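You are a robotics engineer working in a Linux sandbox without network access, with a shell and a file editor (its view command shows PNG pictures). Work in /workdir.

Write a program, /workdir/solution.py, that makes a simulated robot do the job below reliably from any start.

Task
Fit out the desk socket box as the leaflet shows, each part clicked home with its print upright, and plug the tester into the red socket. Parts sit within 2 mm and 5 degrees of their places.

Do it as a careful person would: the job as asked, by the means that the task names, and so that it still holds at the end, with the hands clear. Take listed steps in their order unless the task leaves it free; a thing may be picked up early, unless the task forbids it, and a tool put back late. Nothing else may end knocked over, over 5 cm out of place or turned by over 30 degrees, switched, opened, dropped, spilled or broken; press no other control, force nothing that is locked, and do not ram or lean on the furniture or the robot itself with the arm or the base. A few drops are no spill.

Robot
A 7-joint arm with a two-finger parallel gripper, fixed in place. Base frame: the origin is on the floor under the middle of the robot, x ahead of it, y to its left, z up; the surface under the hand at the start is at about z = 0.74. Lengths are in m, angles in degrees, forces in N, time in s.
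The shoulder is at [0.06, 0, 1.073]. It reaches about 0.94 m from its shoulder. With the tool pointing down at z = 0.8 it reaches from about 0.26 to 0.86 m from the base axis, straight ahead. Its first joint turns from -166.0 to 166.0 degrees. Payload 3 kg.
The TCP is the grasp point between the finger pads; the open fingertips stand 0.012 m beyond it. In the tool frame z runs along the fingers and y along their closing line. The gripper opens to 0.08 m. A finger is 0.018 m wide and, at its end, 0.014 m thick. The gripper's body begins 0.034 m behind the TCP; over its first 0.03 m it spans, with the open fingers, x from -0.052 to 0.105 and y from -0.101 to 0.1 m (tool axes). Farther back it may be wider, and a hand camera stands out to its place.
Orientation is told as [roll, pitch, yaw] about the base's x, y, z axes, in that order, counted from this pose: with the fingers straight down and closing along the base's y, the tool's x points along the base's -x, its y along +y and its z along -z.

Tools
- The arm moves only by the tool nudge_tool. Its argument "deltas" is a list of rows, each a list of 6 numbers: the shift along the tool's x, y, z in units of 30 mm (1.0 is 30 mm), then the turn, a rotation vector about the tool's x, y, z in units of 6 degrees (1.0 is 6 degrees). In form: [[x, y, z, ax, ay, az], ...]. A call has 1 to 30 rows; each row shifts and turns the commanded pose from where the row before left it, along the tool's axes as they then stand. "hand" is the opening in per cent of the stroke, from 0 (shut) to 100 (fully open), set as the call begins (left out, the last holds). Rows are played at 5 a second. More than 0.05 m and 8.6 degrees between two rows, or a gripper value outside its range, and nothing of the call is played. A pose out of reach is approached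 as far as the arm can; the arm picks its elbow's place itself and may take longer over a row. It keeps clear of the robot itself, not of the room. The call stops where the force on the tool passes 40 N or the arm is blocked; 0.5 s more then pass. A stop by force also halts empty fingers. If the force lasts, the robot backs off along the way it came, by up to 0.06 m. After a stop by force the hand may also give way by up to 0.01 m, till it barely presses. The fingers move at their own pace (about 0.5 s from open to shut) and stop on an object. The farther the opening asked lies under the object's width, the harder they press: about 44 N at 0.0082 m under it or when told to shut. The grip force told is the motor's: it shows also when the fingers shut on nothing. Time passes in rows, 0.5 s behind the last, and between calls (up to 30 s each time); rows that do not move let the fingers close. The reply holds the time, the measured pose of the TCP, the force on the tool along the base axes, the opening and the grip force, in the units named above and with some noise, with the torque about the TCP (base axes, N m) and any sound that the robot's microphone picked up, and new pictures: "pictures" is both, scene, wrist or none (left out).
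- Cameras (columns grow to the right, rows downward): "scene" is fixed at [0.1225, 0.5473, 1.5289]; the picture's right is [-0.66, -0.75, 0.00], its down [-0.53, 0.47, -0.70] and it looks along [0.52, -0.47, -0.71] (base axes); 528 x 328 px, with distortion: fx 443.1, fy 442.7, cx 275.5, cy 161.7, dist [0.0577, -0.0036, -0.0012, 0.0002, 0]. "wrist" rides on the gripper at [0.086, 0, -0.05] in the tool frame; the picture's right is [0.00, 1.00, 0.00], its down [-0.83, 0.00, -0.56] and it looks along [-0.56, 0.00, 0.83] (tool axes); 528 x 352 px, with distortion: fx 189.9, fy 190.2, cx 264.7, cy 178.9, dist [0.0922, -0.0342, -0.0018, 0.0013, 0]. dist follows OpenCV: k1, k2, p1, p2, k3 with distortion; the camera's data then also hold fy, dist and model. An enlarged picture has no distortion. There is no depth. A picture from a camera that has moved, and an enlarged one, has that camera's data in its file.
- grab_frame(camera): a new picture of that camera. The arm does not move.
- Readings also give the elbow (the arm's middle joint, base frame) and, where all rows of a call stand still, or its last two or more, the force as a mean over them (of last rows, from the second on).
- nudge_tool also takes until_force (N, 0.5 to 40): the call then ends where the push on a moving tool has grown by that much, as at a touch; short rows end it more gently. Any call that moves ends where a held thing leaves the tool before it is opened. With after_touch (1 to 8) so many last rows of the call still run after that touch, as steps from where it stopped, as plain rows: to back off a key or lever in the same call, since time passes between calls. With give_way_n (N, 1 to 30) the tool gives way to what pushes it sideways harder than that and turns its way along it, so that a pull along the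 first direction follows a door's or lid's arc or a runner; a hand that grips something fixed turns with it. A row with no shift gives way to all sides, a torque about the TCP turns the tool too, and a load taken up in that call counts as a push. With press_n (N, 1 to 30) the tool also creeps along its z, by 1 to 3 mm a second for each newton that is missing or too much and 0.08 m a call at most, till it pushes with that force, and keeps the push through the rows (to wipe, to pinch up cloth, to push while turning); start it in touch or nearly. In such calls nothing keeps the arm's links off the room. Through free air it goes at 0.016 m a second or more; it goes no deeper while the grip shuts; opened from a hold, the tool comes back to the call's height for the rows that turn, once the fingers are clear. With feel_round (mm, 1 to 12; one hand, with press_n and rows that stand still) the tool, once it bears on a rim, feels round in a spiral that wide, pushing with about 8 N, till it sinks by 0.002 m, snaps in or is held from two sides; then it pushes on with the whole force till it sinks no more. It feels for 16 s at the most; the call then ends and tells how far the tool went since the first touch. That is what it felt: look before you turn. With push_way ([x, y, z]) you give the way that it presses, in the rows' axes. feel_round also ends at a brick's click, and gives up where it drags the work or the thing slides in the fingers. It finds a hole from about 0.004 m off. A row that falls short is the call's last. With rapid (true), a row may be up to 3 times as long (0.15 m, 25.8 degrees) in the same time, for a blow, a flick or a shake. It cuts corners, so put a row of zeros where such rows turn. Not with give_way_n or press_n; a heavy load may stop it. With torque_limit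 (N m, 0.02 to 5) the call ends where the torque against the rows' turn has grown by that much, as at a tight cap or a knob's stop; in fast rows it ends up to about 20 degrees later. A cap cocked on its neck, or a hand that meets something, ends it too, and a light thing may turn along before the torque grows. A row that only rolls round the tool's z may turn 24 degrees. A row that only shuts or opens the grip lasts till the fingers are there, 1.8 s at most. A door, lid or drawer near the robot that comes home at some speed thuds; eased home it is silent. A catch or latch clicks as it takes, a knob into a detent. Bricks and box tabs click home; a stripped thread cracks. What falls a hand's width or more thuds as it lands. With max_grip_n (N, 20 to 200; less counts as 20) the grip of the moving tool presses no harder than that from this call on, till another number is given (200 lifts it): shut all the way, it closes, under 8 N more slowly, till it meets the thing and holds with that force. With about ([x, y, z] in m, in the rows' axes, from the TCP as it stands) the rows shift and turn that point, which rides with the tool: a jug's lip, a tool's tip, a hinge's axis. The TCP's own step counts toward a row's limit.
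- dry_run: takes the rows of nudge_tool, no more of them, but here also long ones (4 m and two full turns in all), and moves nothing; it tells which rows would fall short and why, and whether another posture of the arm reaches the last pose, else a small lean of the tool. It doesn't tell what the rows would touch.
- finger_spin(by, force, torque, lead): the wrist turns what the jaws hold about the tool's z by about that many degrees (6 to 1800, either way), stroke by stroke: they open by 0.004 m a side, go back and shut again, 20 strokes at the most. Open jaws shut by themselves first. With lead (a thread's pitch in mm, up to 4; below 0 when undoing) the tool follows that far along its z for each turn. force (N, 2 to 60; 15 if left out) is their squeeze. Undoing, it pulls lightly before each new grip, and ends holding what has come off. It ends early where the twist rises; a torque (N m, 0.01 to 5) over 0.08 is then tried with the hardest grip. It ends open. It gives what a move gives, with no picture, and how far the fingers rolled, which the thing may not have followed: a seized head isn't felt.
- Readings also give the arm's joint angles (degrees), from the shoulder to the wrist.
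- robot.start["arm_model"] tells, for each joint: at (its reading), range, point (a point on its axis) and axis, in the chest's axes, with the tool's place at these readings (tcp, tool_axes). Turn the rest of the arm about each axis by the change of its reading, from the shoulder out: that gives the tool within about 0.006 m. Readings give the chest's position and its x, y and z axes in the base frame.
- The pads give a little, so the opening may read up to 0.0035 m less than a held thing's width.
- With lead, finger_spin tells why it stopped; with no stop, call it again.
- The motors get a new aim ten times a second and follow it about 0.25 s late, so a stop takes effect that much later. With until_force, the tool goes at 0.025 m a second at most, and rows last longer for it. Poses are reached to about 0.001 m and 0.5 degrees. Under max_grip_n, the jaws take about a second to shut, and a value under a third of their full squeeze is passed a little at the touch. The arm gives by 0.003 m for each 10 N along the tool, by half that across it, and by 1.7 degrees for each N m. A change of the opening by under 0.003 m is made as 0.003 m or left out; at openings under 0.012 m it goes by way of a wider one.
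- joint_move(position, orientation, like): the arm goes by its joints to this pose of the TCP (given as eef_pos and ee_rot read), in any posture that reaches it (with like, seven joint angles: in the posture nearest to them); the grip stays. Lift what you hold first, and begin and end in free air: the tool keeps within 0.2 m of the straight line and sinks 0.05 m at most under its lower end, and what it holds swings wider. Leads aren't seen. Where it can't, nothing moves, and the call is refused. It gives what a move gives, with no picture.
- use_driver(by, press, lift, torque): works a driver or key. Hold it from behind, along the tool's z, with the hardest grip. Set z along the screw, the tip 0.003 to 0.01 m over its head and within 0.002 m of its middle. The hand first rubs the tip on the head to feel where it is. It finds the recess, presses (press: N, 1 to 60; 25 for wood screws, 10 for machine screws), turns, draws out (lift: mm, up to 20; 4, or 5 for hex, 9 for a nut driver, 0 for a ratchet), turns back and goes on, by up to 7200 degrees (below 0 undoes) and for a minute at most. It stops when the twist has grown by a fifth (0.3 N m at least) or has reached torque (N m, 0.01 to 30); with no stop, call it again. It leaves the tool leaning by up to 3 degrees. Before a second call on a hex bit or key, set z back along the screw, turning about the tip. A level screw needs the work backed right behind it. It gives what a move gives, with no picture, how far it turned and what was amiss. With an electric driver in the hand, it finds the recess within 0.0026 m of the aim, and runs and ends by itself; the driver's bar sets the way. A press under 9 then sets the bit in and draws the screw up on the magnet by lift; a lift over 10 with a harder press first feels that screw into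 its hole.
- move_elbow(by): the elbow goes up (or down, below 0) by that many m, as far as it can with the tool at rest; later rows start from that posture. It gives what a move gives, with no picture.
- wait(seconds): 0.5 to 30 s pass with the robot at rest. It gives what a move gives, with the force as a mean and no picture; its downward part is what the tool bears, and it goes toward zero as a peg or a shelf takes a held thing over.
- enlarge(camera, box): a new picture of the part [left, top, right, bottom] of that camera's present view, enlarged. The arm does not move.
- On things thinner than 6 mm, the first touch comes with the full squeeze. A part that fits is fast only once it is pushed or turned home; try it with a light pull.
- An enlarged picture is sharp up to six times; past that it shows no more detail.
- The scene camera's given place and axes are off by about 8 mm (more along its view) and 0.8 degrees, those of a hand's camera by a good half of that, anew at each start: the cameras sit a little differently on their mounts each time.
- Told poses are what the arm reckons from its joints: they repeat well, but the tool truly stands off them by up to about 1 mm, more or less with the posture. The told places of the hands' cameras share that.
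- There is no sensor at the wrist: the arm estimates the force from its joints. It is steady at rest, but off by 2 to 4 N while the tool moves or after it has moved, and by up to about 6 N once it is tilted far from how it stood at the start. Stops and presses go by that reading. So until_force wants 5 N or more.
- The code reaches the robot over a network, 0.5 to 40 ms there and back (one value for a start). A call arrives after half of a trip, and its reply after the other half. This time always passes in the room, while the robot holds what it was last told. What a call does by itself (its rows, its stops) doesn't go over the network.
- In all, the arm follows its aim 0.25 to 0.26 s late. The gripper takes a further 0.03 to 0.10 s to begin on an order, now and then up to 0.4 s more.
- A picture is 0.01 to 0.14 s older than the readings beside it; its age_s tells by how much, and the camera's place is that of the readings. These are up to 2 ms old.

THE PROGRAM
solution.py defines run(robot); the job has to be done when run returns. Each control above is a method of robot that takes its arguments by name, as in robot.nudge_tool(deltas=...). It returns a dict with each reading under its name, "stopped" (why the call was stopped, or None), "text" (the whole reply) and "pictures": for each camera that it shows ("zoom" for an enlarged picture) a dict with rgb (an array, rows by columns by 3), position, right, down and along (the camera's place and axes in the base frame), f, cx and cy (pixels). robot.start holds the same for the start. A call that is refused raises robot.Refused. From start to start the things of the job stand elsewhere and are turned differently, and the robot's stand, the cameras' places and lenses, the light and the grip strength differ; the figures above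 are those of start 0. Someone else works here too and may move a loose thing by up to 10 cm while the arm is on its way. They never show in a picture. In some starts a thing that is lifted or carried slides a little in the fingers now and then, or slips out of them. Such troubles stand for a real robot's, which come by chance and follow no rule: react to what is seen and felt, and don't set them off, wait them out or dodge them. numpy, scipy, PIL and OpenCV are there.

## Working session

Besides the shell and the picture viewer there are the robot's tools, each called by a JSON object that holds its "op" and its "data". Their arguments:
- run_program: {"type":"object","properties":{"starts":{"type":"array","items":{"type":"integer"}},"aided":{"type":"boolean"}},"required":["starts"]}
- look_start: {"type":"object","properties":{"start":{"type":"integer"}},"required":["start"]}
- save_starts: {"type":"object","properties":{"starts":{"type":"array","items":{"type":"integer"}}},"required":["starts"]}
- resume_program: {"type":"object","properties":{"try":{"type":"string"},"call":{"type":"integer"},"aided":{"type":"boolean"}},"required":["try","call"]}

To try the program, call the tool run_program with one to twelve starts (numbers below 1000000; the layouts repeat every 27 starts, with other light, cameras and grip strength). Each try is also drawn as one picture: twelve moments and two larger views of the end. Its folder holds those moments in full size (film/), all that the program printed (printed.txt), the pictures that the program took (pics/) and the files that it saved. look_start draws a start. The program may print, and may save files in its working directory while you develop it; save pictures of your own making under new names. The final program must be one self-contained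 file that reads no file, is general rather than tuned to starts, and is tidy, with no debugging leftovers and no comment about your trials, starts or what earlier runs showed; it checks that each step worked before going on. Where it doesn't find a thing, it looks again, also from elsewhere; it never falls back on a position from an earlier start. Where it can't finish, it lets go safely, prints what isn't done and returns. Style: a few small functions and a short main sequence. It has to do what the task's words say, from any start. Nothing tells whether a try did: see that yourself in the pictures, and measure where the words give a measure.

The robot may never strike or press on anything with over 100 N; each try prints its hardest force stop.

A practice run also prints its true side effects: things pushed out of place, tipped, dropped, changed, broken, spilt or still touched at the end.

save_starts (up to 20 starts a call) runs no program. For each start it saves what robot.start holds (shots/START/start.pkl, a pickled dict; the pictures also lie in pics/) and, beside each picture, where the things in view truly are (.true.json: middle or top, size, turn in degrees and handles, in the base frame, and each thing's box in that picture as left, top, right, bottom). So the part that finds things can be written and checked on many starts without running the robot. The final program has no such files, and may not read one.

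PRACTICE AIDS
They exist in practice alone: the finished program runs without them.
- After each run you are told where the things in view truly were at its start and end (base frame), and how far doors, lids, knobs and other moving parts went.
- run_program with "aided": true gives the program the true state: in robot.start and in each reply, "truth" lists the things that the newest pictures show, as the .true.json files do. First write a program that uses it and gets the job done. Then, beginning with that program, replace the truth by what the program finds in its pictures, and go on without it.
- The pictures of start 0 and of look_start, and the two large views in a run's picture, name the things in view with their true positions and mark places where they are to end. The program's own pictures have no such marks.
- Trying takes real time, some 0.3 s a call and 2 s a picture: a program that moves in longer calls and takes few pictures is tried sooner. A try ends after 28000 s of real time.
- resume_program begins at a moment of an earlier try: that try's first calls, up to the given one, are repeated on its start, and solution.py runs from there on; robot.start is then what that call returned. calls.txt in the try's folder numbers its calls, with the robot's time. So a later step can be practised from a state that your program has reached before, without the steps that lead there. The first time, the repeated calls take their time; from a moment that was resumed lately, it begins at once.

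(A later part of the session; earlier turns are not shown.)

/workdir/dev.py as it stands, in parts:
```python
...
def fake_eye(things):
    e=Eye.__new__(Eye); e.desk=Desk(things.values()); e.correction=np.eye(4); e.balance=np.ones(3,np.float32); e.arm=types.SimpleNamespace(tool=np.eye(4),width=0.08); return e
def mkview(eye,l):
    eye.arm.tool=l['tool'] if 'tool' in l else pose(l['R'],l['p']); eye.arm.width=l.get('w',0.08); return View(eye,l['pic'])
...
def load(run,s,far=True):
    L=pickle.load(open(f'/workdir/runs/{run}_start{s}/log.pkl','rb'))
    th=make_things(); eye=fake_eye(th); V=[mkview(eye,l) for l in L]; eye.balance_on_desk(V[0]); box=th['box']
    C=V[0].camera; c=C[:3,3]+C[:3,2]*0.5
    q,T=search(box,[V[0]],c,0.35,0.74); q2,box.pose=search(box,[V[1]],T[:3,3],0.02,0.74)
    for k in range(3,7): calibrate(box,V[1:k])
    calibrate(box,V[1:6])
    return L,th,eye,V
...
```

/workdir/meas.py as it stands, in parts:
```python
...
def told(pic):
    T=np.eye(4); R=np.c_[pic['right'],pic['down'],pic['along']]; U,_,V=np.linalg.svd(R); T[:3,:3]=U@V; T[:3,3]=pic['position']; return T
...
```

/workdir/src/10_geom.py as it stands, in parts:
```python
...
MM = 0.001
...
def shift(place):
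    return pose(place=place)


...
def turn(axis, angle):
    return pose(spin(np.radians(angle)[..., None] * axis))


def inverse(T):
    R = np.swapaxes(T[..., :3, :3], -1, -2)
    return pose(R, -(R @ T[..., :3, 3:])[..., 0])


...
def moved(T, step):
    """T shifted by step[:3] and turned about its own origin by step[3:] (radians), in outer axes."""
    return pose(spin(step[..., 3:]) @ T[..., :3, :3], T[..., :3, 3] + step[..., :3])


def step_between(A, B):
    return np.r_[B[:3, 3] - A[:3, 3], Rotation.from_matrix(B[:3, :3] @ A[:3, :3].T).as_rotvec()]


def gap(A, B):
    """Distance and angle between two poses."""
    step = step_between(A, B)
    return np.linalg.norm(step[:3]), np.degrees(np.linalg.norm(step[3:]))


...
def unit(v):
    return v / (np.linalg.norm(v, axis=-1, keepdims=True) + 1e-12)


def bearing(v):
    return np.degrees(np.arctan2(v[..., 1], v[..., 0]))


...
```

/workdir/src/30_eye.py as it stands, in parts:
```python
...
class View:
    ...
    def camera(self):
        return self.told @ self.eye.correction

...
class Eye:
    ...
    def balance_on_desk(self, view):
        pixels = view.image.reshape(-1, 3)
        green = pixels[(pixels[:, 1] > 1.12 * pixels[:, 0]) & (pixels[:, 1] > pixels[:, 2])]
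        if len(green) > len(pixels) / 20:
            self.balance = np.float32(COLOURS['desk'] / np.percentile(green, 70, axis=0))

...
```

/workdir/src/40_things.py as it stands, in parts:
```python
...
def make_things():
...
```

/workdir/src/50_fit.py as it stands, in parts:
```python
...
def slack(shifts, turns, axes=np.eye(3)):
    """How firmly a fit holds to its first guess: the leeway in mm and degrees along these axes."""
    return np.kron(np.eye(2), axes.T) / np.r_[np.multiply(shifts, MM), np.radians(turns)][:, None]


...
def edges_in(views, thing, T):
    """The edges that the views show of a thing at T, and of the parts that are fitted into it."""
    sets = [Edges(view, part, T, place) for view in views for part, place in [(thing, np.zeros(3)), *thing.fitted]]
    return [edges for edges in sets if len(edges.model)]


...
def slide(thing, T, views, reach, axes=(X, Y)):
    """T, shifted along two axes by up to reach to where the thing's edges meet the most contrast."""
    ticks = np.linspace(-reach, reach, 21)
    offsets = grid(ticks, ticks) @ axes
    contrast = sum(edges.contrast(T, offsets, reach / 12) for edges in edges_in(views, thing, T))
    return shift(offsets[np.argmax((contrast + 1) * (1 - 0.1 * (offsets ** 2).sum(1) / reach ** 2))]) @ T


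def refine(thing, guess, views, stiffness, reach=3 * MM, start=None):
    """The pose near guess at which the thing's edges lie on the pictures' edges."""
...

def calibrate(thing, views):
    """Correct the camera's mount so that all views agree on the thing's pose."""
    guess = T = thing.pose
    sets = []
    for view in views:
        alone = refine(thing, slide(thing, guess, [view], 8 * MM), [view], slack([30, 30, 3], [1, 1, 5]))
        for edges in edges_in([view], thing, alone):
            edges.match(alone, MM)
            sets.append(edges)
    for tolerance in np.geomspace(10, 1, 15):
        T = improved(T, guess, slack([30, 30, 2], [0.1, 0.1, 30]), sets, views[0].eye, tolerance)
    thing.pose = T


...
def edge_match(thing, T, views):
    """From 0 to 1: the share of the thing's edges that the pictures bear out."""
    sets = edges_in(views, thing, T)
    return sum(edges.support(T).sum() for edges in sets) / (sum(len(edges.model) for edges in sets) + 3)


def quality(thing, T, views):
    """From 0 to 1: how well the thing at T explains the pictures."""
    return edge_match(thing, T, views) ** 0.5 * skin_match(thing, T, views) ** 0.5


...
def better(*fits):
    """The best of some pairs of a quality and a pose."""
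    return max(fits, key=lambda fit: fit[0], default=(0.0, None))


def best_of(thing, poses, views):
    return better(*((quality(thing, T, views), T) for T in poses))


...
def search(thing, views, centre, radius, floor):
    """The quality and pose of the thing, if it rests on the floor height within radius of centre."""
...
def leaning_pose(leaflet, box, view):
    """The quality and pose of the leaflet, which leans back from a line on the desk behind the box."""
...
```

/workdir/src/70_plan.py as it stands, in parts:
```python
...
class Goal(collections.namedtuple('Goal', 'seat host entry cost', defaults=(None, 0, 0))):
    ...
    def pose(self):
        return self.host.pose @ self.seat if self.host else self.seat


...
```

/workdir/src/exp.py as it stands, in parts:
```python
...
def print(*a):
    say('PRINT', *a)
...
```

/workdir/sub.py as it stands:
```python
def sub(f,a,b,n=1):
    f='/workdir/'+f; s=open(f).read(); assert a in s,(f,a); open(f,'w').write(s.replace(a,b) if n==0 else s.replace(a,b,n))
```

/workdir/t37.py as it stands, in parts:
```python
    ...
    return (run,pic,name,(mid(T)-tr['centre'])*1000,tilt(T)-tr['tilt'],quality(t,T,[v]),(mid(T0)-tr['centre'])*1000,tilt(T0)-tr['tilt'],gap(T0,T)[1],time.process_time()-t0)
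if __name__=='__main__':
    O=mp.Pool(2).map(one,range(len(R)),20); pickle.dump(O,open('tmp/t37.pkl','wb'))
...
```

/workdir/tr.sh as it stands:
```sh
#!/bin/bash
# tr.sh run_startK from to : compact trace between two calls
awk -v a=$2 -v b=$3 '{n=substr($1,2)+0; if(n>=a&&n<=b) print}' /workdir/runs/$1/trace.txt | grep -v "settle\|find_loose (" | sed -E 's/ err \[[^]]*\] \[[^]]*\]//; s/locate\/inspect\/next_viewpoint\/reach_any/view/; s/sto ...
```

View /workdir/tmp/m.png

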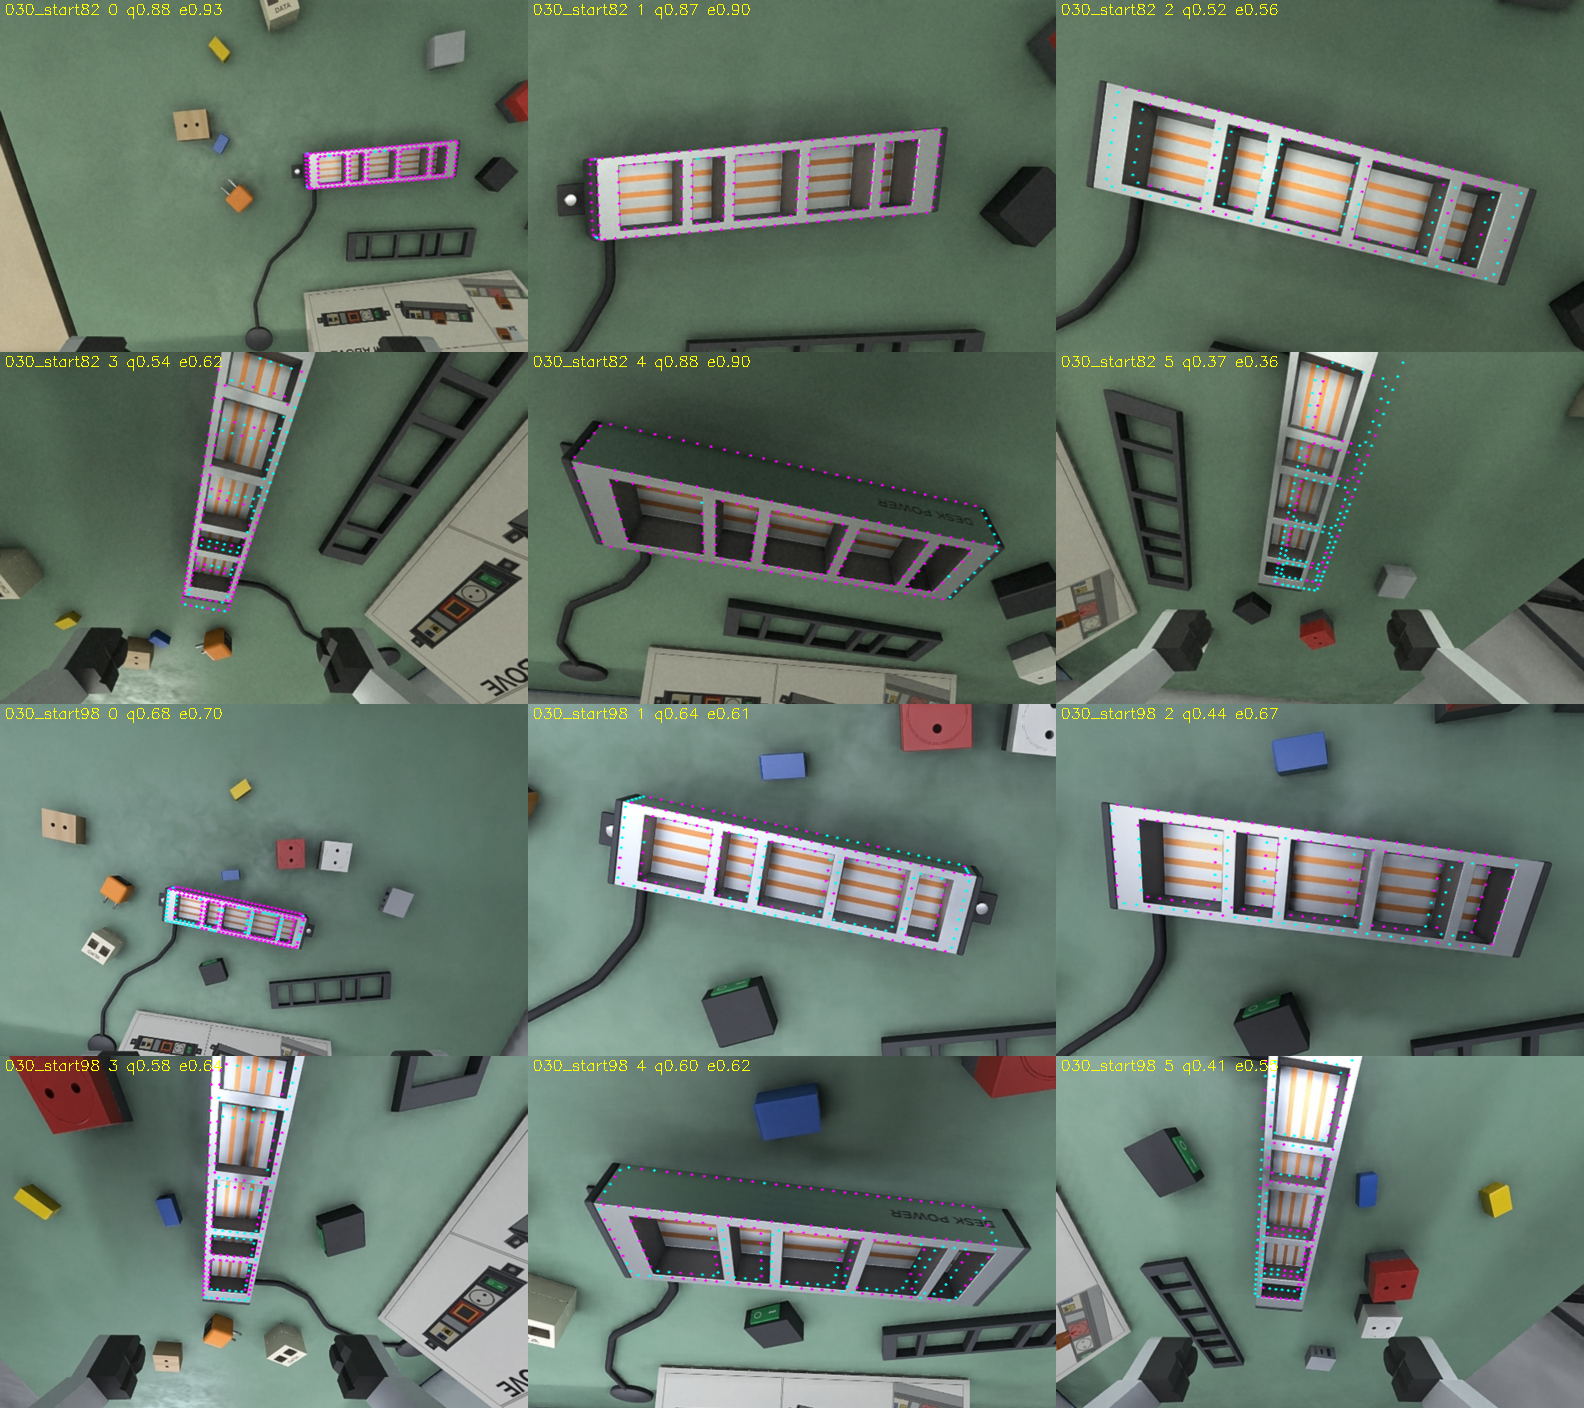

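```bash
cd /workdir && export OMP_NUM_THREADS=1 OPENBLAS_NUM_THREADS=1 && cat > t41a.py <<'E'
from dev import *
import os
D={}
for d in sorted(glob.glob('runs/0[23]*_start*')):
    if not os.path.exists(d+'/log.pkl'): continue
    s=int(d.split('start')[1])
    try: L=pickle.load(open(d+'/log.pkl','rb'))
    except Exception: continue
    if len(L)>8 and [l['tag'].split('/')[0] for l in L[:7]]==['find_box']*2+['measure_box']*4+['survey']:
        D[s]=(d,L[:9])
pickle.dump(D,open('tmp/calib.pkl','wb')); print(len(D),sorted(D))
E
python3 t41a.py
python3 - <<'E'
from sub import sub
sub('src/50_fit.py', '''def calibrate(thing, views):
    """Correct the camera's mount so that all views agree on the thing's pose."""
    guess = T = thing.pose
    sets = []
    for view in views:
        alone = refine(thing, slide(thing, guess, [view], 8 * MM), [view], slack([30, 30, 3], [1, 1, 5]))
        for edges in edges_in([view], thing, alone):
''', '''def apparent(thing, T, view):
    """The quality and pose of a thing near T as one view has it, whose camera may be off, most of all in depth."""
    ray = unit(T[:3, 3] - view.camera[:3, 3])
    starts = [slide(thing, shift(depth * ray) @ T, [view], 16 * MM) for depth in np.arange(-32, 33, 8) * MM]
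    return best_of(thing, [refine(thing, T, [view], slack([30, 30, 8], [1, 1, 5])) for T in starts], [view])


def calibrate(thing, views):
    """Correct the camera's mount so that all views agree on the thing's pose."""
    guess = T = thing.pose
    sets = []
    for view in views:
        alone = apparent(thing, guess, view)[1]
        for edges in edges_in([view], thing, alone):
''')
E
cat > t41.py <<'E'
from dev import *
import sys,multiprocessing as mp
D=pickle.load(open('tmp/calib.pkl','rb'))
def one(a):
    s,seed=a; d,L=D[s]; L=pickle.loads(pickle.dumps(L))
    for l in L: l['pic']['rgb']=cv2.imdecode(l['pic']['rgb'],1)
    th=make_things(); eye=fake_eye(th); V=[mkview(eye,l) for l in L]; eye.balance_on_desk(V[0]); box=th['box']
    E=np.eye(4)
    if seed:
        r=np.random.default_rng(s*100+seed); want=r.normal(size=6)*[.007,.007,.013,.012,.012,.012]
        E=REF[s][1]@inverse(moved(np.eye(4),want))
    for v in V: v.told=v.told@E
    t0=time.process_time()
    c=np.r_[L[6]['poses']['box'][:2,3]+[0.1,-0.1],0.74]
    q0,T=search(box,[V[0]],c,0.35,0.74); q1,T=search(box,[V[1]],T[:3,3],0.02,0.74)
    if NEW:
        q1,A=better(*(apparent(box,W,V[1]) for W in (T,T@turn(Z,180))))
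        T=T if A[:3,0]@T[:3,0]>0 else T@turn(Z,180)
    box.pose=T
    ql,Lf=leaning_pose(th['leaflet'],box,V[0])
    for k in range(3,7): calibrate(box,V[1:k])
    calibrate(box,V[1:6])
    qs=[quality(box,box.pose,[v]) for v in V[1:6]]; es=[edge_match(box,box.pose,[v]) for v in V[1:6]]
    return s,seed,box.pose,eye.correction,q0,q1,ql,np.array(qs),np.array(es),time.process_time()-t0
NEW=1
if __name__=='__main__':
    n=int(sys.argv[1])
    if n==0:
        R=mp.Pool(2).map(one,[(s,0) for s in D]); pickle.dump({r[0]:(r[2],r[3]) for r in R},open('tmp/calref.pkl','wb'))
        for s,_,T,C,q0,q1,ql,qs,es,dt in R:
            old=D[s][1][6]['poses']['box']
            print(s,(T[:3,3]*1000).round(1),'%.2f'%bearing(T[:3,0]),'dold %.1f'%(gap(T,old)[0]*1000),(step_between(np.eye(4),C)*1000).round(0),'q0 %.2f q1 %.2f ql %.2f'%(q0,q1,ql),'q %.2f e %.2f'%(qs.min(),es.min()),'%.0fs'%dt)
    else:
        REF=pickle.load(open('tmp/calref.pkl','rb'))
        R=mp.Pool(2).map(one,[(s,k) for s in D for k in range(1,n+1)]); bad=0
        for s,k,T,C,q0,q1,ql,qs,es,dt in R:
            g=gap(T,REF[s][0])
            if g[0]>0.002 or g[1]>0.5 or q1<0.65 or ql<0.45: bad+=1; print(s,k,'gap %.1f %.1f'%(g[0]*1000,g[1]),(step_between(np.eye(4),C)*1000).round(0),'q0 %.2f q1 %.2f ql %.2f'%(q0,q1,ql),qs.round(2),es.round(2))
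        print(bad,'of',len(R),'min e of good',min(r[8].min() for r in R if gap(r[2],REF[r[0]][0])[0]<0.002))
E
timeout 560 python3 t41.py 0
```

```text
50 [14, 15, 16, 17, 18, 19, 27, 28, 29, 31, 32, 33, 34, 35, 41, 42, 44, 45, 54, 55, 56, 57, 58, 59, 60, 61, 62, 63, 64, 65, 66, 67, 68, 69, 70, 71, 72, 73, 81, 82, 83, 84, 85, 86, 87, 88, 95, 96, 98, 100]
14 [474.6 608.9 761. ] -44.48 dold 0.0 [-4.  1.  4.  2. -4. -7.] q0 0.88 q1 0.93 ql 0.81 q 0.79 e 0.90 5s
15 [664.   95.2 759.3] -90.02 dold 0.0 [ 7. -4.  7.  2.  9. -1.] q0 0.69 q1 0.77 ql 0.92 q 0.75 e 0.90 5s
16 [665.1  -5.9 758.5] -90.68 dold 0.0 [ 2. -2. 14. -2. -4.  5.] q0 0.70 q1 0.87 ql 0.78 q 0.75 e 0.71 5s
17 [474.  537.8 760.1] -44.90 dold 0.0 [-1.  1.  5. -3.  3. -4.] q0 0.79 q1 0.86 ql 0.59 q 0.74 e 0.89 5s
18 [509.4 501.7 758.7] -45.11 dold 0.0 [-2. -3. -5.  4.  3. -2.] q0 0.80 q1 0.88 ql 0.94 q 0.74 e 0.91 5s
19 [436.9 572.7 759.6] -45.08 dold 0.0 [ 3. -5.  5. -2. -4. -7.] q0 0.77 q1 0.90 ql 0.93 q 0.77 e 0.93 5s
27 [664.3 145.7 759.5] -89.90 dold 0.0 [ 0. -2. -7. -1.  4. -4.] q0 0.84 q1 0.89 ql 0.94 q 0.79 e 0.85 5s
28 [664.4 144.6 759.2] -89.84 dold 0.0 [2. 2. 4. 1. 3. 4.] q0 0.83 q1 0.84 ql 0.65 q 0.84 e 0.86 5s
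29 [664.7  43.4 759.8] -89.68 dold 0.0 [ -2.  -3.   7.   3.   6. -10.] q0 0.79 q1 0.90 ql 0.94 q 0.85 e 0.90 5s
31 [438.3 571.5 759.7] -44.88 dold 0.0 [ 6. -5. -9.  1. -8. -4.] q0 0.83 q1 0.91 ql 0.94 q 0.77 e 0.93 5s
32 [579.7 432.2 759.1] -44.85 dold 0.0 [-6.  1.  9. -4.  3. -4.] q0 0.82 q1 0.89 ql 0.91 q 0.78 e 0.94 5s
33 [255.4 665.8 760.3] 0.53 dold 0.0 [ -0.   4. -10.  -3.  -6.  -5.] q0 0.79 q1 0.92 ql 0.76 q 0.82 e 0.93 5s
34 [666.2  95.7 758.9] -89.79 dold 0.0 [-3.  3.  6.  1.  1. -9.] q0 0.86 q1 0.88 ql 0.91 q 0.87 e 0.93 4s
35 [665.8  96.4 759.6] -90.43 dold 0.0 [ 2.  2.  4.  0. -8.  5.] q0 0.83 q1 0.89 ql 0.88 q 0.85 e 0.90 5s
41 [473.6 609.1 759.7] -45.00 dold 0.0 [ 0. -4.  8. -6.  5.  5.] q0 0.85 q1 0.93 ql 0.94 q 0.82 e 0.91 5s
42 [664.9  95.6 760.1] -90.01 dold 0.0 [-2.  4. -0.  3.  4. -4.] q0 0.80 q1 0.87 ql 0.79 q 0.83 e 0.90 5s
44 [472.8 536.9 759.2] -44.85 dold 0.1 [-1. -1.  6. -6.  8.  8.] q0 0.83 q1 0.89 ql 0.91 q 0.77 e 0.94 5s
45 [508.4 501.4 759.7] -45.18 dold 0.0 [ 3.  3. -3.  1. -1. -0.] q0 0.86 q1 0.90 ql 0.66 q 0.76 e 0.90 5s
54 [666.  144.4 759.6] -90.14 dold 0.0 [ 5.  1.  1. -1. -7. -3.] q0 0.83 q1 0.85 ql 0.81 q 0.82 e 0.91 5s
55 [664.6 144.1 760.5] -89.85 dold 0.0 [-0.  2. -3.  3.  6. -8.] q0 0.75 q1 0.82 ql 0.92 q 0.77 e 0.81 5s
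56 [665.7  45.1 760. ] -89.77 dold 0.0 [ 6.  8. -3.  8.  2.  5.] q0 0.79 q1 0.89 ql 0.96 q 0.83 e 0.87 5s
57 [581.6 502.2 760.3] -45.10 dold 0.0 [-1. -3. -0.  4.  2. -2.] q0 0.89 q1 0.91 ql 0.94 q 0.82 e 0.93 5s
58 [437.9 570.9 758.8] -44.51 dold 0.0 [-0.  3. -0.  4.  2.  5.] q0 0.88 q1 0.92 ql 0.92 q 0.77 e 0.92 5s
59 [578.7 431.6 759.2] -44.81 dold 0.0 [  3.  -4.   7.  -6. -10.   4.] q0 0.83 q1 0.87 ql 0.92 q 0.81 e 0.94 5s
60 [255.3 665.8 758.3] -0.05 dold 0.0 [ 5. -2. -3.  8. -2.  5.] q0 0.87 q1 0.92 ql 0.91 q 0.77 e 0.82 5s
61 [665.8  95.5 759.6] -89.76 dold 0.0 [-1. -0.  6.  1.  4. -0.] q0 0.82 q1 0.88 ql 0.93 q 0.83 e 0.86 5s
62 [666.6  95.9 759.2] -90.14 dold 0.0 [  4.  -1.  -3.  15. -11.   2.] q0 0.81 q1 0.87 ql 0.88 q 0.82 e 0.91 5s
63 [ 54.4 665.3 760.1] -0.17 dold 0.0 [-1.  3. -3. -0. -2. -1.] q0 0.83 q1 0.86 ql 0.94 q 0.77 e 0.93 5s
64 [508.3 502.2 758.5] -45.24 dold 0.0 [-1.  5.  8. -5. -5.  8.] q0 0.89 q1 0.94 ql 0.70 q 0.82 e 0.94 5s
65 [367.7 642.6 760.4] -44.73 dold 0.0 [ 5. -2. -2.  3.  4. -2.] q0 0.88 q1 0.92 ql 0.93 q 0.80 e 0.92 5s
66 [665.   95.5 759.2] -89.84 dold 0.0 [-5. -3. -2. -6. -6.  2.] q0 0.88 q1 0.91 ql 0.95 q 0.85 e 0.90 5s
67 [666.7  95.4 759.8] -89.62 dold 0.0 [ 4. -5. 10.  3. -4. -0.] q0 0.71 q1 0.80 ql 0.68 q 0.76 e 0.89 5s
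68 [474.2 606.  758.3] -44.53 dold 0.0 [  0.   6.  -6.   3.   6. -13.] q0 0.80 q1 0.93 ql 0.58 q 0.78 e 0.78 5s
69 [663.9  94.2 759.6] -89.80 dold 0.0 [ 0.  3. -3. 14. -3. -4.] q0 0.78 q1 0.89 ql 0.95 q 0.84 e 0.83 5s
70 [667.1  -3.8 760.3] -89.54 dold 0.0 [ 1. -5.  5. -1.  7. -5.] q0 0.80 q1 0.88 ql 0.88 q 0.78 e 0.86 5s
71 [472.5 538.6 760.1] -44.92 dold 0.0 [ 0.  6.  6.  3. -3.  3.] q0 0.84 q1 0.90 ql 0.91 q 0.78 e 0.91 5s
72 [509.6 503.3 760.3] -44.87 dold 0.0 [-3.  1. -7.  5.  7. -9.] q0 0.84 q1 0.92 ql 0.89 q 0.79 e 0.88 5s
73 [439.6 571.9 758.6] -45.20 dold 0.0 [-0.  3. -1.  7.  7.  1.] q0 0.83 q1 0.89 ql 0.95 q 0.77 e 0.91 5s
100 [437.7 572.7 760.2] -45.02 dold 0.0 [ 4.  6. -1. -6.  1.  1.] q0 0.86 q1 0.90 ql 0.91 q 0.76 e 0.93 5s
81 [664.9 144.4 759.9] -89.52 dold 0.0 [ 5.  4.  3.  4. -2. -7.] q0 0.84 q1 0.90 ql 0.85 q 0.85 e 0.91 5s
82 [665.7 144.3 759.4] -90.04 dold 14.6 [ 4.  2. 13.  2.  7. -3.] q0 0.80 q1 0.89 ql 0.88 q 0.87 e 0.91 5s
83 [665.   45.5 759.7] -89.89 dold 0.0 [ -4.   3. -11.   8.   4.   4.] q0 0.65 q1 0.84 ql 0.83 q 0.78 e 0.81 5s
84 [579.7 501.3 759.9] -45.15 dold 0.0 [ 5.  5.  6. -5. -4.  1.] q0 0.86 q1 0.92 ql 0.85 q 0.83 e 0.90 5s
85 [437.2 573.1 758.8] -45.23 dold 0.0 [-2. -2. -7. -4.  4.  5.] q0 0.82 q1 0.95 ql 0.94 q 0.75 e 0.86 4s
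86 [578.8 433.3 759.2] -45.24 dold 0.0 [  2.   2.   4. -10.  -0.  -0.] q0 0.85 q1 0.86 ql 0.93 q 0.77 e 0.92 4s
87 [256.7 664.9 760. ] 0.07 dold 0.0 [ 3. -2. -1.  2. -3.  1.] q0 0.83 q1 0.88 ql 0.90 q 0.78 e 0.90 4s
88 [665.9  94.3 759.1] -89.63 dold 0.0 [-2. -2.  4. -4. 11. -6.] q0 0.88 q1 0.90 ql 0.93 q 0.84 e 0.86 5s
95 [472.7 609.2 758.6] -44.93 dold 0.0 [ 2.  0. -4.  9.  2.  1.] q0 0.83 q1 0.92 ql 0.83 q 0.79 e 0.89 5s
96 [665.   94.5 759.6] -89.77 dold 0.0 [-2.  5. -1. 11.  4. -3.] q0 0.80 q1 0.87 ql 0.95 q 0.84 e 0.88 5s
98 [473.4 539.6 760.2] -45.12 dold 6.2 [ 0. -2. 12. -2.  3.  2.] q0 0.71 q1 0.85 ql 0.78 q 0.74 e 0.93 5s
```

```bash
cd /workdir && export OMP_NUM_THREADS=1 OPENBLAS_NUM_THREADS=1 && sed -i "s/'min e of good',min(r\[8\].min()/'min mean e of good',min(r[8].mean()/" t41.py && timeout 570 python3 t41.py 3
```

```text
15 3 gap 53.2 179.9 [  4.   2. -17.   4.  -7. -19.] q0 0.57 q1 0.56 ql 0.00 [0.56 0.62 0.79 0.7  0.63] [0.7  0.78 0.9  0.78 0.69]
16 1 gap 0.1 0.5 [ -9. -15. -24.  16.   9.  -9.] q0 0.57 q1 0.88 ql 0.90 [0.87 0.79 0.91 0.76 0.86] [0.92 0.93 0.96 0.72 0.96]
55 3 gap 106.3 178.3 [-6. 11. -8. 10.  9. -7.] q0 0.65 q1 0.46 ql 0.23 [0.35 0.49 0.67 0.52 0.46] [0.45 0.61 0.81 0.5  0.47]
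63 2 gap 0.0 0.3 [  7.   1.  -6.   5.   6. -19.] q0 0.81 q1 0.61 ql 0.94 [0.86 0.77 0.9  0.9  0.85] [0.94 0.93 0.95 0.97 0.95]
65 1 gap 0.1 0.1 [-1. -4. 14. 12.  4. -7.] q0 0.68 q1 0.92 ql 0.35 [0.91 0.82 0.91 0.87 0.8 ] [0.97 0.95 0.94 0.94 0.92]
66 2 gap 8.4 0.5 [ -6. -10. -18.  11.   9.   9.] q0 0.67 q1 0.91 ql 0.86 [0.9  0.82 0.54 0.74 0.51] [0.92 0.86 0.68 0.7  0.59]
69 3 gap 14.8 0.3 [ -8.   1. -22.  -7.  11.  -7.] q0 0.57 q1 0.89 ql 0.88 [0.82 0.67 0.55 0.62 0.38] [0.81 0.64 0.72 0.53 0.37]
72 3 gap 17.9 1.1 [ -0.  12. -15.  -8.  10.  -2.] q0 0.72 q1 0.92 ql 0.64 [0.89 0.74 0.56 0.62 0.32] [0.89 0.81 0.71 0.52 0.32]
88 2 gap 0.1 0.5 [  1.  10.   7. -17. -14.   6.] q0 0.90 q1 0.89 ql 0.92 [0.86 0.84 0.9  0.86 0.84] [0.85 0.91 0.93 0.9  0.93]
9 of 150 min mean e of good 0.895417117337573
```

```bash
cd /workdir && grep -E "PRINT|inspect bezel|plan bezel|hunt bezel|check_hold bezel" runs/030_start85/trace.txt | awk '{n=substr($1,2)+0; if(n>=490&&n<=960) print}' | cut -c1-150; ./tr.sh 030_start85 612 680 150
```

```text
[508] inspect bezel: d[-1.5 0.3 -1.5] tilt 0.1/0 yaw -20.9/-21.0 z 0.746 q0.92 (0.6s)
[508] plan bezel cost 2.5 grip [0. 0. 12.] span 60 skew 0 tilts 20 20 goal [0.121 0.577 0.745] (6.9s)
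[523] PRINT DROP bezel
[525] PRINT Setback: dropped.
[535] hunt bezel: d[-1.3 0.5 -1.4] tilt 0.0/0 yaw -146.3/-146.0 z 0.746 (1.0s)
[538] inspect bezel: d[-1.5 0.5 -1.6] tilt 0.0/0 yaw -146.3/-146.0 z 0.746 q0.90 (0.6s)
[538] plan bezel cost 1.5 grip [0. 0. 10.5] span 58 skew 0 tilts 0 0 goal [0.437 0.573 0.786] (0.7s)
[558] PRINT DROP bezel
[560] PRINT Setback: dropped.
[570] hunt bezel: d[-2.2 0.2 -1.1] tilt 0.0/180 yaw -47.0/-47.0 z 0.746 (1.1s)
[573] inspect bezel: d[-2. 0.2 -1.3] tilt 0.0/180 yaw -47.0/-47.0 z 0.746 q0.94 (0.7s)
[573] plan bezel cost 2.6 grip [0. 5. 12.] span 60 skew 0 tilts 10 10 goal [0.161 0.571 0.745] (8.9s)
[588] check_hold bezel: d[-0.2 0.6 -0.8] tilt 0.1/180 yaw -89.6/-89.0 z 0.757 grip [0.4 5.1 11.6] q0.81 (0.5s)
[600] inspect bezel: d[-1.6 0.1 -1.3] tilt 0.0/180 yaw -90.1/-90.0 z 0.746 q0.91 (0.7s)
[600] plan bezel cost 1.6 grip [0. 0. 10.5] span 58 skew 0 tilts -0 0 goal [0.437 0.573 0.785] (0.7s)
[627] check_hold bezel: d[-1.4 1.2 -0.3] tilt 0.2/180 yaw -45.5/-45.0 z 0.812 grip [1.1 0.8 10.4] q0.64 (0.4s)
[639] PRINT Setback: the bezel did not click.
[645] inspect bezel: d[-1.1 -0.4 0.2] tilt 0.0/180 yaw -45.2/-45.0 z 0.786 q0.80 (0.6s)
[645] plan bezel cost 2.5 grip [0. 0. 12.] span 58 skew 0 tilts 20 20 goal [0.437 0.574 0.786] (0.9s)
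[662] check_hold bezel: d[-0.8 -0.5 0.1] tilt 0.2/180 yaw -45.2/-45.0 z 0.812 grip [-1. 0.5 12.2] q0.66 (0.3s)
[677] PRINT Setback: the bezel did not click.
[683] inspect bezel: d[-1.3 0.3 -1.9] tilt 0.0/180 yaw -45.1/-45.0 z 0.786 q0.83 (0.6s)
[683] plan bezel cost 3.3 grip [0. 0. 12.] span 58 skew 0 tilts -0 0 goal [0.437 0.573 0.786] (0.9s)
[701] check_hold bezel: d[-1.2 0.5 -0.6] tilt 0.4/180 yaw -45.2/-45.0 z 0.814 grip [-0.9 0.6 10.9] q0.80 (0.4s)
[713] PRINT Setback: the bezel did not click.
[719] inspect bezel: d[-1. 0.8 -1.5] tilt 0.0/180 yaw 134.8/-45.0 z 0.786 q0.85 (0.5s)
[719] plan bezel cost 3.0 grip [0. 0. 12.] span 58 skew 0 tilts 0 0 goal [0.161 0.571 0.745] (1.8s)
[732] check_hold bezel: d[-1.4 -1. -0.5] tilt 0.2/180 yaw -90.0/90.0 z 0.758 grip [-0.5 1.1 12.1] q0.69 (0.3s)
[744] inspect bezel: d[-1.4 -0.5 -0.9] tilt 0.0/180 yaw 90.0/90.0 z 0.746 q0.89 (0.6s)
[744] plan bezel cost 2.2 grip [0. 0. 10.5] span 58 skew 0 tilts 0 0 goal [0.437 0.573 0.786] (0.8s)
[767] check_hold bezel: d[-1.7 1. -0.8] tilt 0.2/180 yaw -45.2/-45.0 z 0.813 grip [0.9 0.8 10.1] q0.65 (0.4s)
[777] PRINT Setback: the bezel did not click.
[783] inspect bezel: d[-1.9 -0.3 0.] tilt 0.0/180 yaw -45.2/-45.0 z 0.786 q0.80 (0.6s)
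[783] plan bezel cost 3.5 grip [-10. 0. 13.5] span 58 skew 0 tilts 20 20 goal [0.437 0.574 0.786] (0.7s)
[798] check_hold bezel: d[-1.8 1. 0.] tilt 0.2/180 yaw -45.2/-45.0 z 0.812 grip [-9.3 0.7 13.7] q0.72 (0.4s)
[809] PRINT Setback: the bezel did not click.
[815] inspect bezel: d[-1.5 0.6 -2.] tilt 0.1/180 yaw -45.3/-45.0 z 0.786 q0.89 (0.6s)
[815] plan bezel cost 4.0 grip [-5. 0. 13.5] span 58 skew 0 tilts -20 -20 goal [0.161 0.571 0.745] (2.0s)
[830] check_hold bezel: d[-0.8 1.4 -0.6] tilt 0.5/180 yaw -90.1/-90.0 z 0.758 grip [-4.1 0.4 13.2] q0.68 (0.3s)
[842] inspect bezel: d[-1.4 0.3 -0.9] tilt 0.0/180 yaw -89.6/-90.0 z 0.746 q0.86 (0.6s)
[842] plan bezel cost 4.9 grip [0. 0. 12.] span 58 skew 0 tilts 20 20 goal [0.437 0.574 0.786] (0.8s)
[864] check_hold bezel: d[-1. 0.3 -0.5] tilt 0.4/180 yaw -45.3/-45.0 z 0.813 grip [0.4 0.3 11.5] q0.67 (0.4s)
[876] PRINT Setback: the bezel did not click.
[882] inspect bezel: d[-1. 0.1 -1.7] tilt 0.0/180 yaw -45.1/-45.0 z 0.786 q0.85 (0.6s)
[882] plan bezel cost 3.9 grip [-5. 0. 13.5] span 58 skew 0 tilts -20 -20 goal [0.161 0.571 0.745] (2.1s)
[899] check_hold bezel: d[-1.1 0.1 -0.3] tilt 0.4/180 yaw -90.4/-90.0 z 0.757 grip [-5.8 0.6 13.7] q0.69 (0.3s)
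[911] inspect bezel: d[-1.2 0.1 -1.] tilt 0.0/180 yaw -89.4/-89.0 z 0.746 q0.87 (0.6s)
[911] plan bezel cost 5.0 grip [0. 0. 10.5] span 58 skew 0 tilts -0 -0 goal [0.438 0.573 0.786] (0.8s)
[938] check_hold bezel: d[-1.2 0.9 -1.] tilt 0.4/180 yaw -45.5/-45.0 z 0.813 grip [0.7 0.5 10.4] q0.65 (0.4s)
[950] PRINT Setback: the bezel did not click.
[956] inspect bezel: d[-1.7 -0.2 -0.] tilt 0.0/180 yaw -45.2/-45.0 z 0.786 q0.81 (0.6s)
[956] plan bezel cost 3.6 grip [-5. 0. 12.] span 58 skew 0 tilts -20 -20 goal [0.161 0.571 0.745] (2.2s)
[616] take/sink/follow t880 [161.3 570.7 755.9] F [-0.2 0.8 1.7] w76.3/0 
[617] take/grip/follow t882 [161. 571.5 755.8] F [0.9 1.6 1.4] w57.0/36 
[618] take/sink/follow t884 [161. 571.3 786.3] F [-0.3 0.9 -0.1] w57.0/36 
[619] line_up/line_up/travel/straight/follow t885 [161.1 570.4 830.8] F [0.4 1.8 0.5] w57.0/36 
[620] line_up/line_up/travel/swing t887 [229.3 571.6 831.3] F [0.4 1.9 0.1] w57.0/36 
[621] line_up/line_up/travel/swing t890 [299.1 572.3 830.6] F [-1.2 1.8 0.9] w57.0/36 
[622] line_up/line_up/travel/swing t891 [302.1 515.3 831.5] F [-1.3 2.1 0.8] w57.0/36 
[623] line_up/line_up/travel/swing t893 [305.9 458.1 831.1] F [0. 0.6 1.1] w57.0/36 
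[624] line_up/line_up/travel/swing t894 [371.2 516.8 831.] F [1.1 2.9 1.5] w57.0/36 
[625] line_up/line_up/travel/swing t896 [436.5 574.2 830.6] F [0. 1.4 2.] w57.0/36 
[626] line_up/line_up/travel/straight/follow t897 [436. 574. 822.1] F [0.5 2.7 1.7] w57.0/36 
[627] pic 127 check_hold
[627] check_hold bezel: d[-1.4 1.2 -0.3] tilt 0.2/180 yaw -45.5/-45.0 z 0.812 grip [1.1 0.8 10.4] q0.64
[632] line_up/line_up/sink/follow t902 [437.5 573.5 803.4] F [1. 0. 0.2] w57.0/36 
[633] push_home/sink/follow t905 [437.9 574.2 795.5] F [-7.7 -5.7 23.] w57.0/36 
[634] push_home/follow t906 [437.8 574.1 795.5] F [-2. 1.5 1.4] w57.0/36 
[635] push_home/sink/follow t909 [438.1 574. 795.2] F [-2.6 -1.4 6.7] w57.0/36 the force on the tool changed by as much 
[636] push_home/follow t910 [438. 574. 795.2] F [-4.6 -3.2 7.5] w57.0/36 
[637] push_home/let_go/follow t910 [438. 574. 795.2] F [-4.3 -2.7 9.8] w57.0/36 
[638] push_home/let_go/grip/follow t912 [437.8 573.9 795.1] F [-0.4 2.4 1.8] w67.2/0 
[639] push_home/let_go/follow t914 [438.5 574.5 834.4] F [-0.8 2.3 1.1] w67.2/0 
[639] PRINT Setback: the bezel did not click.
[640] recover/let_go/follow t914 [438.7 575.9 833.5] F [0.4 2. 1.4] w67.2/0 
[641] recover/let_go/grip/follow t915 [438.7 575.8 833.5] F [0.4 1.9 1.4] w77.3/0 
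[642] recover/let_go/follow t916 [438.9 575.5 873.2] F [0.3 2.7 0.] w77.3/0 
[643] view/reach/swing t918 [414.4 581.5 1006.3] F [0.4 0.4 1.5] w77.3/0 
[644] pic 128 recheck
[645] pic 129 inspect
[645] inspect bezel: d[-1.1 -0.4 0.2] tilt 0.0/180 yaw -45.2/-45.0 z 0.786 q0.80
[645] plan bezel cost 2.5 grip [0. 0. 12.] span 58 skew 0 tilts 20 20 goal [0.437 0.574 0.786]
[646] travel/swing t923 [437. 573.6 827.8] F [-0.7 1.1 2.7] w77.3/0 
[647] travel/straight/follow t924 [437. 574. 823.8] F [0.3 2.2 1.2] w77.3/0 
[648] pic 130 check_place
[648] measure box:[437.5 572.9 759.7] q0.00 moved [0.8 -0.9 0.1]
[649] take/grip/follow t925 [436.8 573.9 823.5] F [0.3 2.2 1.2] w77.3/0 
[650] take/travel/straight/follow t925 [436.6 573.7 827.9] F [-0.1 1.6 0.6] w77.3/0 
[651] take/travel/swing t926 [425.2 584.9 844.7] F [1.8 1.6 0.4] w77.3/0 
[652] pic 131 check_place
[652] measure bezel: d[-0.5 0.8 -0.5] tilt 0.1/180 yaw -45.2/-45.0 z 0.786 q0.66 moved [0.5 1.2 -0.7]
[656] take/sink/follow t931 [438. 574.4 798.] F [-0.2 1. 0.4] w77.3/0 
[657] take/grip/follow t933 [437.8 574.3 798.1] F [-0.9 1.5 1.4] w57.0/36 
[658] take/sink/follow t935 [438. 573.4 827.6] F [0. 1.6 0.5] w57.0/36 
[659] line_up/line_up/travel/straight/follow t936 [437.7 573.5 832.5] F [-0.7 0.7 0.4] w57.0/36 
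[660] line_up/line_up/travel/swing t936 [436.8 573.2 832.6] F [-0.8 1.1 0.5] w57.0/36 
[661] line_up/line_up/travel/straight/follow t937 [436.9 573.5 824.3] F [0.3 1. 2.] w57.0/36 
[662] pic 132 check_hold
[662] check_hold bezel: d[-0.8 -0.5 0.1] tilt 0.2/180 yaw -45.2/-45.0 z 0.812 grip [-1. 0.5 12.2] q0.66
[667] line_up/line_up/sink/follow t942 [436.7 574.6 812.3] F [0.4 1.2 2.2] w57.0/36 the force on the tool changed by as much a
[668] line_up/line_up/feel_way_in/wiggle/follow t947 [437.6 574.3 812.] F [-2.7 -2.5 9.5] w57.0/36 
[669] line_up/line_up/feel_way_in/wiggle/follow t953 [438.4 573.8 808.] F [-2.8 2.8 0.8] w57.0/36 
[670] line_up/line_up/feel_way_in/follow t954 [438.2 573.6 808.1] F [-1. 3.7 0.6] w57.0/36 
[671] push_home/sink/follow t957 [438.5 573.6 797.4] F [-4.8 -5.8 25.9] w57.0/36 
[672] push_home/follow t958 [438.3 573.4 797.3] F [0.7 4.5 4.4] w57.0/36 
[673] push_home/sink/follow t961 [438.5 573.6 797.] F [-5.9 -2.2 7.3] w57.0/36 the force on the tool changed by as much 
[674] push_home/follow t962 [438.5 573.6 797.] F [-6. -1.9 7.] w57.0/36 
[675] push_home/let_go/follow t963 [438.5 573.6 797.] F [-6.1 -2.7 7.3] w57.0/36 
[676] push_home/let_go/grip/follow t965 [438.5 573.5 796.7] F [-1.1 1.1 1.8] w67.2/0 
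[677] push_home/let_go/follow t966 [429.3 584.4 833.4] F [-0.4 0.4 1.9] w67.2/0 
[677] PRINT Setback: the bezel did not click.
[678] recover/let_go/follow t967 [429.4 584.5 832.5] F [-0.1 0.8 0.8] w67.2/0 
[679] recover/let_go/grip/follow t968 [429.9 585. 832.8] F [0. 0.6 1.] w77.0/0 
[680] recover/let_go/follow t969 [429.8 585.5 872.9] F [-0.1 0.8 2.2] w77.0/0 
```

```bash
cd /workdir && ./tr.sh 030_start87 596 660 140 | grep -v "travel/swing\|pic "; echo; grep -E "PRINT|inspect |plan |hunt |tumbled |check_hold [a-z]*:" runs/030_start84/trace.txt | awk '{n=substr($1,2)+0; if(n>=380&&n<=440) print}' | grep -v " pic " | cut -c1-150; echo;  grep -E "PRINT|inspect |plan |hunt |tumbled |check_hold [a-z]*:" runs/030_start83/trace.txt | awk '{n=substr($1,2)+0; if(n>=670&&n<=840) print}' | grep -v " pic " | cut -c1-150
```

```text
[596] measure box:[256.6 665.1 760.7] q0.52 moved [-0.1 -0.1 0.2]
[597] take/grip/follow t822 [256.6 665. 824.6] F [-0.7 0.8 0.7] w75.6/0 
[598] take/travel/straight/follow t823 [256.5 664.9 827.] F [-0.4 0.8 0.9] w75.6/0 
[602] take/travel/straight/follow t830 [-92.7 598.1 807.7] F [-0.6 2. 0.2] w75.6/0 
[603] measure bezel: d[0.8 -0.1 0.1] tilt 0.1/0 yaw -163.8/-164.0 z 0.746 q0.81 moved [-0.6 0.1 0.8]
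[608] take/sink/follow t836 [-93.4 598.5 758.7] F [0.8 1.2 0.3] w75.6/0 
[609] take/grip/follow t837 [-93.4 598.1 758.7] F [-0.4 1.5 0.5] w56.9/36 
[610] take/sink/follow t839 [-93.2 597.5 788.4] F [0.6 -0.2 -0.8] w56.9/36 
[611] line_up/line_up/travel/straight/follow t840 [-93.5 597.2 859.2] F [-0.4 0.3 -0.3] w56.9/36 
[613] line_up/line_up/travel/straight/follow t847 [257. 665.4 825.6] F [-0.5 0.5 -0.2] w56.9/36 
[614] check_hold bezel: d[1.7 0.4 2.] tilt 0.1/0 yaw -0.1/0.0 z 0.807 grip [-1.7 0. 16.6] q0.77
[619] line_up/line_up/sink/follow t852 [254.5 665. 811.5] F [0.1 1.6 0.5] w0.0/28 
[620] push_home/sink/follow t855 [254.5 665.4 807.1] F [-0.9 -1.6 4.] w0.0/28 the force on the tool changed by as much 
[621] push_home/follow t856 [254.5 665.4 807.1] F [-0.8 -1.7 4.1] w0.0/28 
[622] push_home/sink/follow t860 [254.3 665.9 807.1] F [-1.1 -3.5 5.] w0.0/28 the force on the tool passed its limit at
[623] push_home/follow t860 [254.3 665.9 807.1] F [-1.4 -4.4 5.6] w0.0/28 
[624] push_home/let_go/follow t861 [254.3 665.9 807.1] F [-1.4 -4.2 5.4] w0.0/28 
[625] push_home/let_go/grip/follow t863 [254.3 665.9 807.1] F [0.1 -0.5 0.4] w10.1/0 
[626] push_home/let_go/follow t864 [255.1 666. 846.] F [-0.2 0.9 0.1] w10.1/0 
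[626] PRINT Setback: the bezel did not click.
[627] recover/let_go/follow t865 [255.2 665.9 845.1] F [0.5 1.5 -0.3] w10.1/0 
[628] recover/let_go/grip/follow t866 [255.2 665.9 845.1] F [0.5 1.4 -0.3] w20.2/0 
[629] recover/let_go/follow t867 [255.8 665.9 884.7] F [-0.1 0.8 0.8] w20.2/0 
[630] view/reach/swing t868 [281.7 664.2 1006.4] F [-0.8 0.9 0.4] w20.2/0 
[633] view/reach/swing t874 [232.9 667.8 1007.] F [-0.2 0.6 0.8] w20.2/0 
[634] tumbled bezel: d[1.9 0.2 0.3] tilt 0.2/0 yaw -0.1/0.0 z 0.8 q0.83
[634] inspect bezel: d[1.9 0.2 0.3] tilt 0.2/0 yaw -0.1/0.0 z 0.8 q0.82
[634] plan bezel cost 1.3 grip [0. 0. 9.] span 58 skew 0 tilts -0 0 goal [0.257 0.665 0.787]
[636] travel/straight/follow t879 [257. 665.4 821.7] F [-0.4 1.1 0.8] w20.2/0 
[638] take/grip/follow t880 [257. 665.4 821.7] F [-0.4 1.1 0.8] w76.0/0 
[639] take/travel/straight/follow t881 [257.1 665.2 826.8] F [-0.3 1.3 -0.2] w76.0/0 
[641] measure bezel: d[1.7 0.2 0.2] tilt 0.1/0 yaw -0.1/0.0 z 0.8 q0.74 moved [-0.2 0.1 -0.2]
[646] take/sink/follow t888 [258.8 664.7 809.1] F [0.1 1.3 1.] w76.0/0 
[647] take/grip/follow t889 [258.8 664.6 808.8] F [0.1 1.1 0.7] w57.2/36 
[648] take/sink/follow t891 [258.7 664.3 839.3] F [0.5 0.4 -0.1] w57.2/36 
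[650] line_up/line_up/travel/straight/follow t892 [256.7 664.7 822.1] F [-0.3 1.6 0.3] w57.2/36 
[651] check_hold bezel: d[1.2 -0.4 0.5] tilt 0.2/0 yaw -0.1/0.0 z 0.813 grip [0.5 0.1 8.6] q0.63
[656] line_up/line_up/sink/follow t897 [257.1 665.2 803.2] F [-0.1 0.5 0.6] w57.2/36 
[657] push_home/sink/follow t901 [257. 665.2 794.9] F [-1.3 -4.2 5.] w57.2/36 snap the force on the tool changed by as much 
[658] push_home/let_go/follow t902 [257. 665.1 794.9] F [-0.9 -1.9 5.1] w57.2/36 
[659] push_home/let_go/grip/follow t903 [257. 665.1 794.8] F [-0.1 0.9 1.1] w67.3/0 
[660] push_home/let_go/follow t904 [256.6 665.3 834.1] F [0.2 0.7 0.2] w67.3/0 

[381] PRINT DROP yellow jack
[383] PRINT Setback: dropped.
[393] hunt yellow: d[1.4 0.6 6.] tilt 180.0/90 yaw 145.7/-124.0 z 0.749 (0.9s)
[398] inspect yellow: d[0.8 0.4 -1.4] tilt 90.0/90 yaw 54.5/-124.0 z 0.749 q0.65 (1.5s)
[398] plan yellow jack cost 2.0 grip [11.8 0. -7.6] span 16 skew 0 tilts 10 10 goal [0.314 0.522 0.747] (4.7s)
[413] PRINT Setback: the yellow jack is the other way round.
[425] inspect yellow: d[-0.1 -0.4 0.7] tilt 90.0/90 yaw 108.3/-37.0 z 0.747 q0.83 (0.7s)
[425] plan yellow jack cost 2.2 grip [-11.8 0. -3.8] span 16 skew 0 tilts 25 25 goal [0.314 0.522 0.747] (4.5s)
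[436] PRINT DROP yellow jack
[438] PRINT Setback: dropped.

[672] inspect tester: d[-0. 0.6 -0.7] tilt 90.0/90 yaw -149.7/-150.0 z 0.757 q0.82 (1.2s)
[672] plan tester cost 1.7 grip [0. 14. 4.5] span 38 skew 0 tilts -30 60 goal [0.575 -0.263 0.784] (0.7s)
[693] check_hold tester: d[-0.7 0.7 -0.6] tilt 1.8/0 yaw -89.7/-90.0 z 0.804 grip [0.3 12.5 6.9] q0.69 (0.4s)
[698] PRINT Setback: the tester finds no footing.
[711] inspect tester: d[-0.4 0.5 -0.2] tilt 90.0/90 yaw -149.8/-150.0 z 0.757 q0.76 (1.1s)
[711] plan tester cost 3.1 grip [0. 14. 4.5] span 38 skew 0 tilts -30 60 goal [0.575 -0.265 0.783] (0.7s)
[733] check_hold tester: d[-0.7 -0.1 -0.6] tilt 2.4/1 yaw -90.1/-90.0 z 0.804 grip [0.3 13.2 5.8] q0.69 (0.3s)
[749] inspect tester: d[-0.2 0.2 0.2] tilt 0.2/0 yaw -89.9/-90.0 z 0.774 q0.79 (0.8s)
[749] plan tester cost 0.0 grip [0. 0. 13.5] span 34 skew 0 tilts 0 0 goal [0.665 0.046 0.812] (0.9s)
[764] PRINT DROP tester
[766] PRINT Setback: dropped.
[776] tumbled tester: d[0.2 1.8 -3.] tilt 9.2/13 yaw -89.6/-90.0 z 0.767 q0.52 (4.6s)
[776] hunt tester: d[0.2 1.8 -3.] tilt 9.2/13 yaw -89.6/-90.0 z 0.767 (6.5s)
[781] tumbled tester: d[0. 0.6 -0.4] tilt 13.6/13 yaw -89.6/-90.0 z 0.767 q0.75 (3.5s)
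[781] inspect tester: d[0. 0.6 -0.4] tilt 13.6/13 yaw -89.6/-90.0 z 0.767 q0.73 (6.7s)
[781] plan tester cost 0.6 grip [0. -8.5 15.] span 38 skew 0 tilts 6 20 goal [0.665 0.046 0.813] (1.7s)
[798] PRINT Setback: the tester is the other way round.
[810] inspect tester: d[-0. -0.2 0.1] tilt 13.7/14 yaw -89.7/-90.0 z 0.767 q0.74 (1.4s)
[810] plan tester cost 0.6 grip [0. -8.5 16.5] span 38 skew 0 tilts 4 -10 goal [0.665 0.046 0.812] (1.8s)
[826] check_hold tester: d[-0.1 0.1 0.5] tilt 0.2/0 yaw -89.9/-90.0 z 0.833 grip [0.6 -8.4 17.3] q0.79 (0.4s)
[835] PRINT All parts are home, and the tester is plugged in.
```

```bash
cd /workdir && export OMP_NUM_THREADS=1 OPENBLAS_NUM_THREADS=1 && sed -i 's/\[view\], 16 \* MM) for depth in np.arange(-32, 33, 8)/[view], 28 * MM) for depth in np.arange(-40, 41, 8)/' src/50_fit.py && timeout 570 python3 t41.py 3
```

```text
15 3 gap 53.2 179.9 [  4.   2. -17.   4.  -8. -18.] q0 0.57 q1 0.57 ql 0.00 [0.56 0.62 0.79 0.7  0.63] [0.7  0.78 0.89 0.78 0.68]
16 1 gap 0.1 0.6 [ -9. -15. -24.  16.   9.  -8.] q0 0.57 q1 0.88 ql 0.90 [0.87 0.78 0.91 0.78 0.86] [0.92 0.91 0.95 0.75 0.95]
55 3 gap 106.4 178.7 [-4. 12. -9. 12. -3. -5.] q0 0.65 q1 0.36 ql 0.23 [0.32 0.48 0.66 0.54 0.46] [0.53 0.6  0.82 0.53 0.48]
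65 1 gap 0.1 0.1 [-1. -4. 14. 12.  4. -7.] q0 0.68 q1 0.92 ql 0.35 [0.91 0.82 0.91 0.87 0.8 ] [0.97 0.95 0.94 0.94 0.92]
88 2 gap 0.1 0.5 [  1.  10.   7. -17. -14.   6.] q0 0.90 q1 0.89 ql 0.92 [0.86 0.84 0.9  0.86 0.84] [0.86 0.91 0.94 0.9  0.93]
5 of 150 min mean e of good 0.8955513655078834
```

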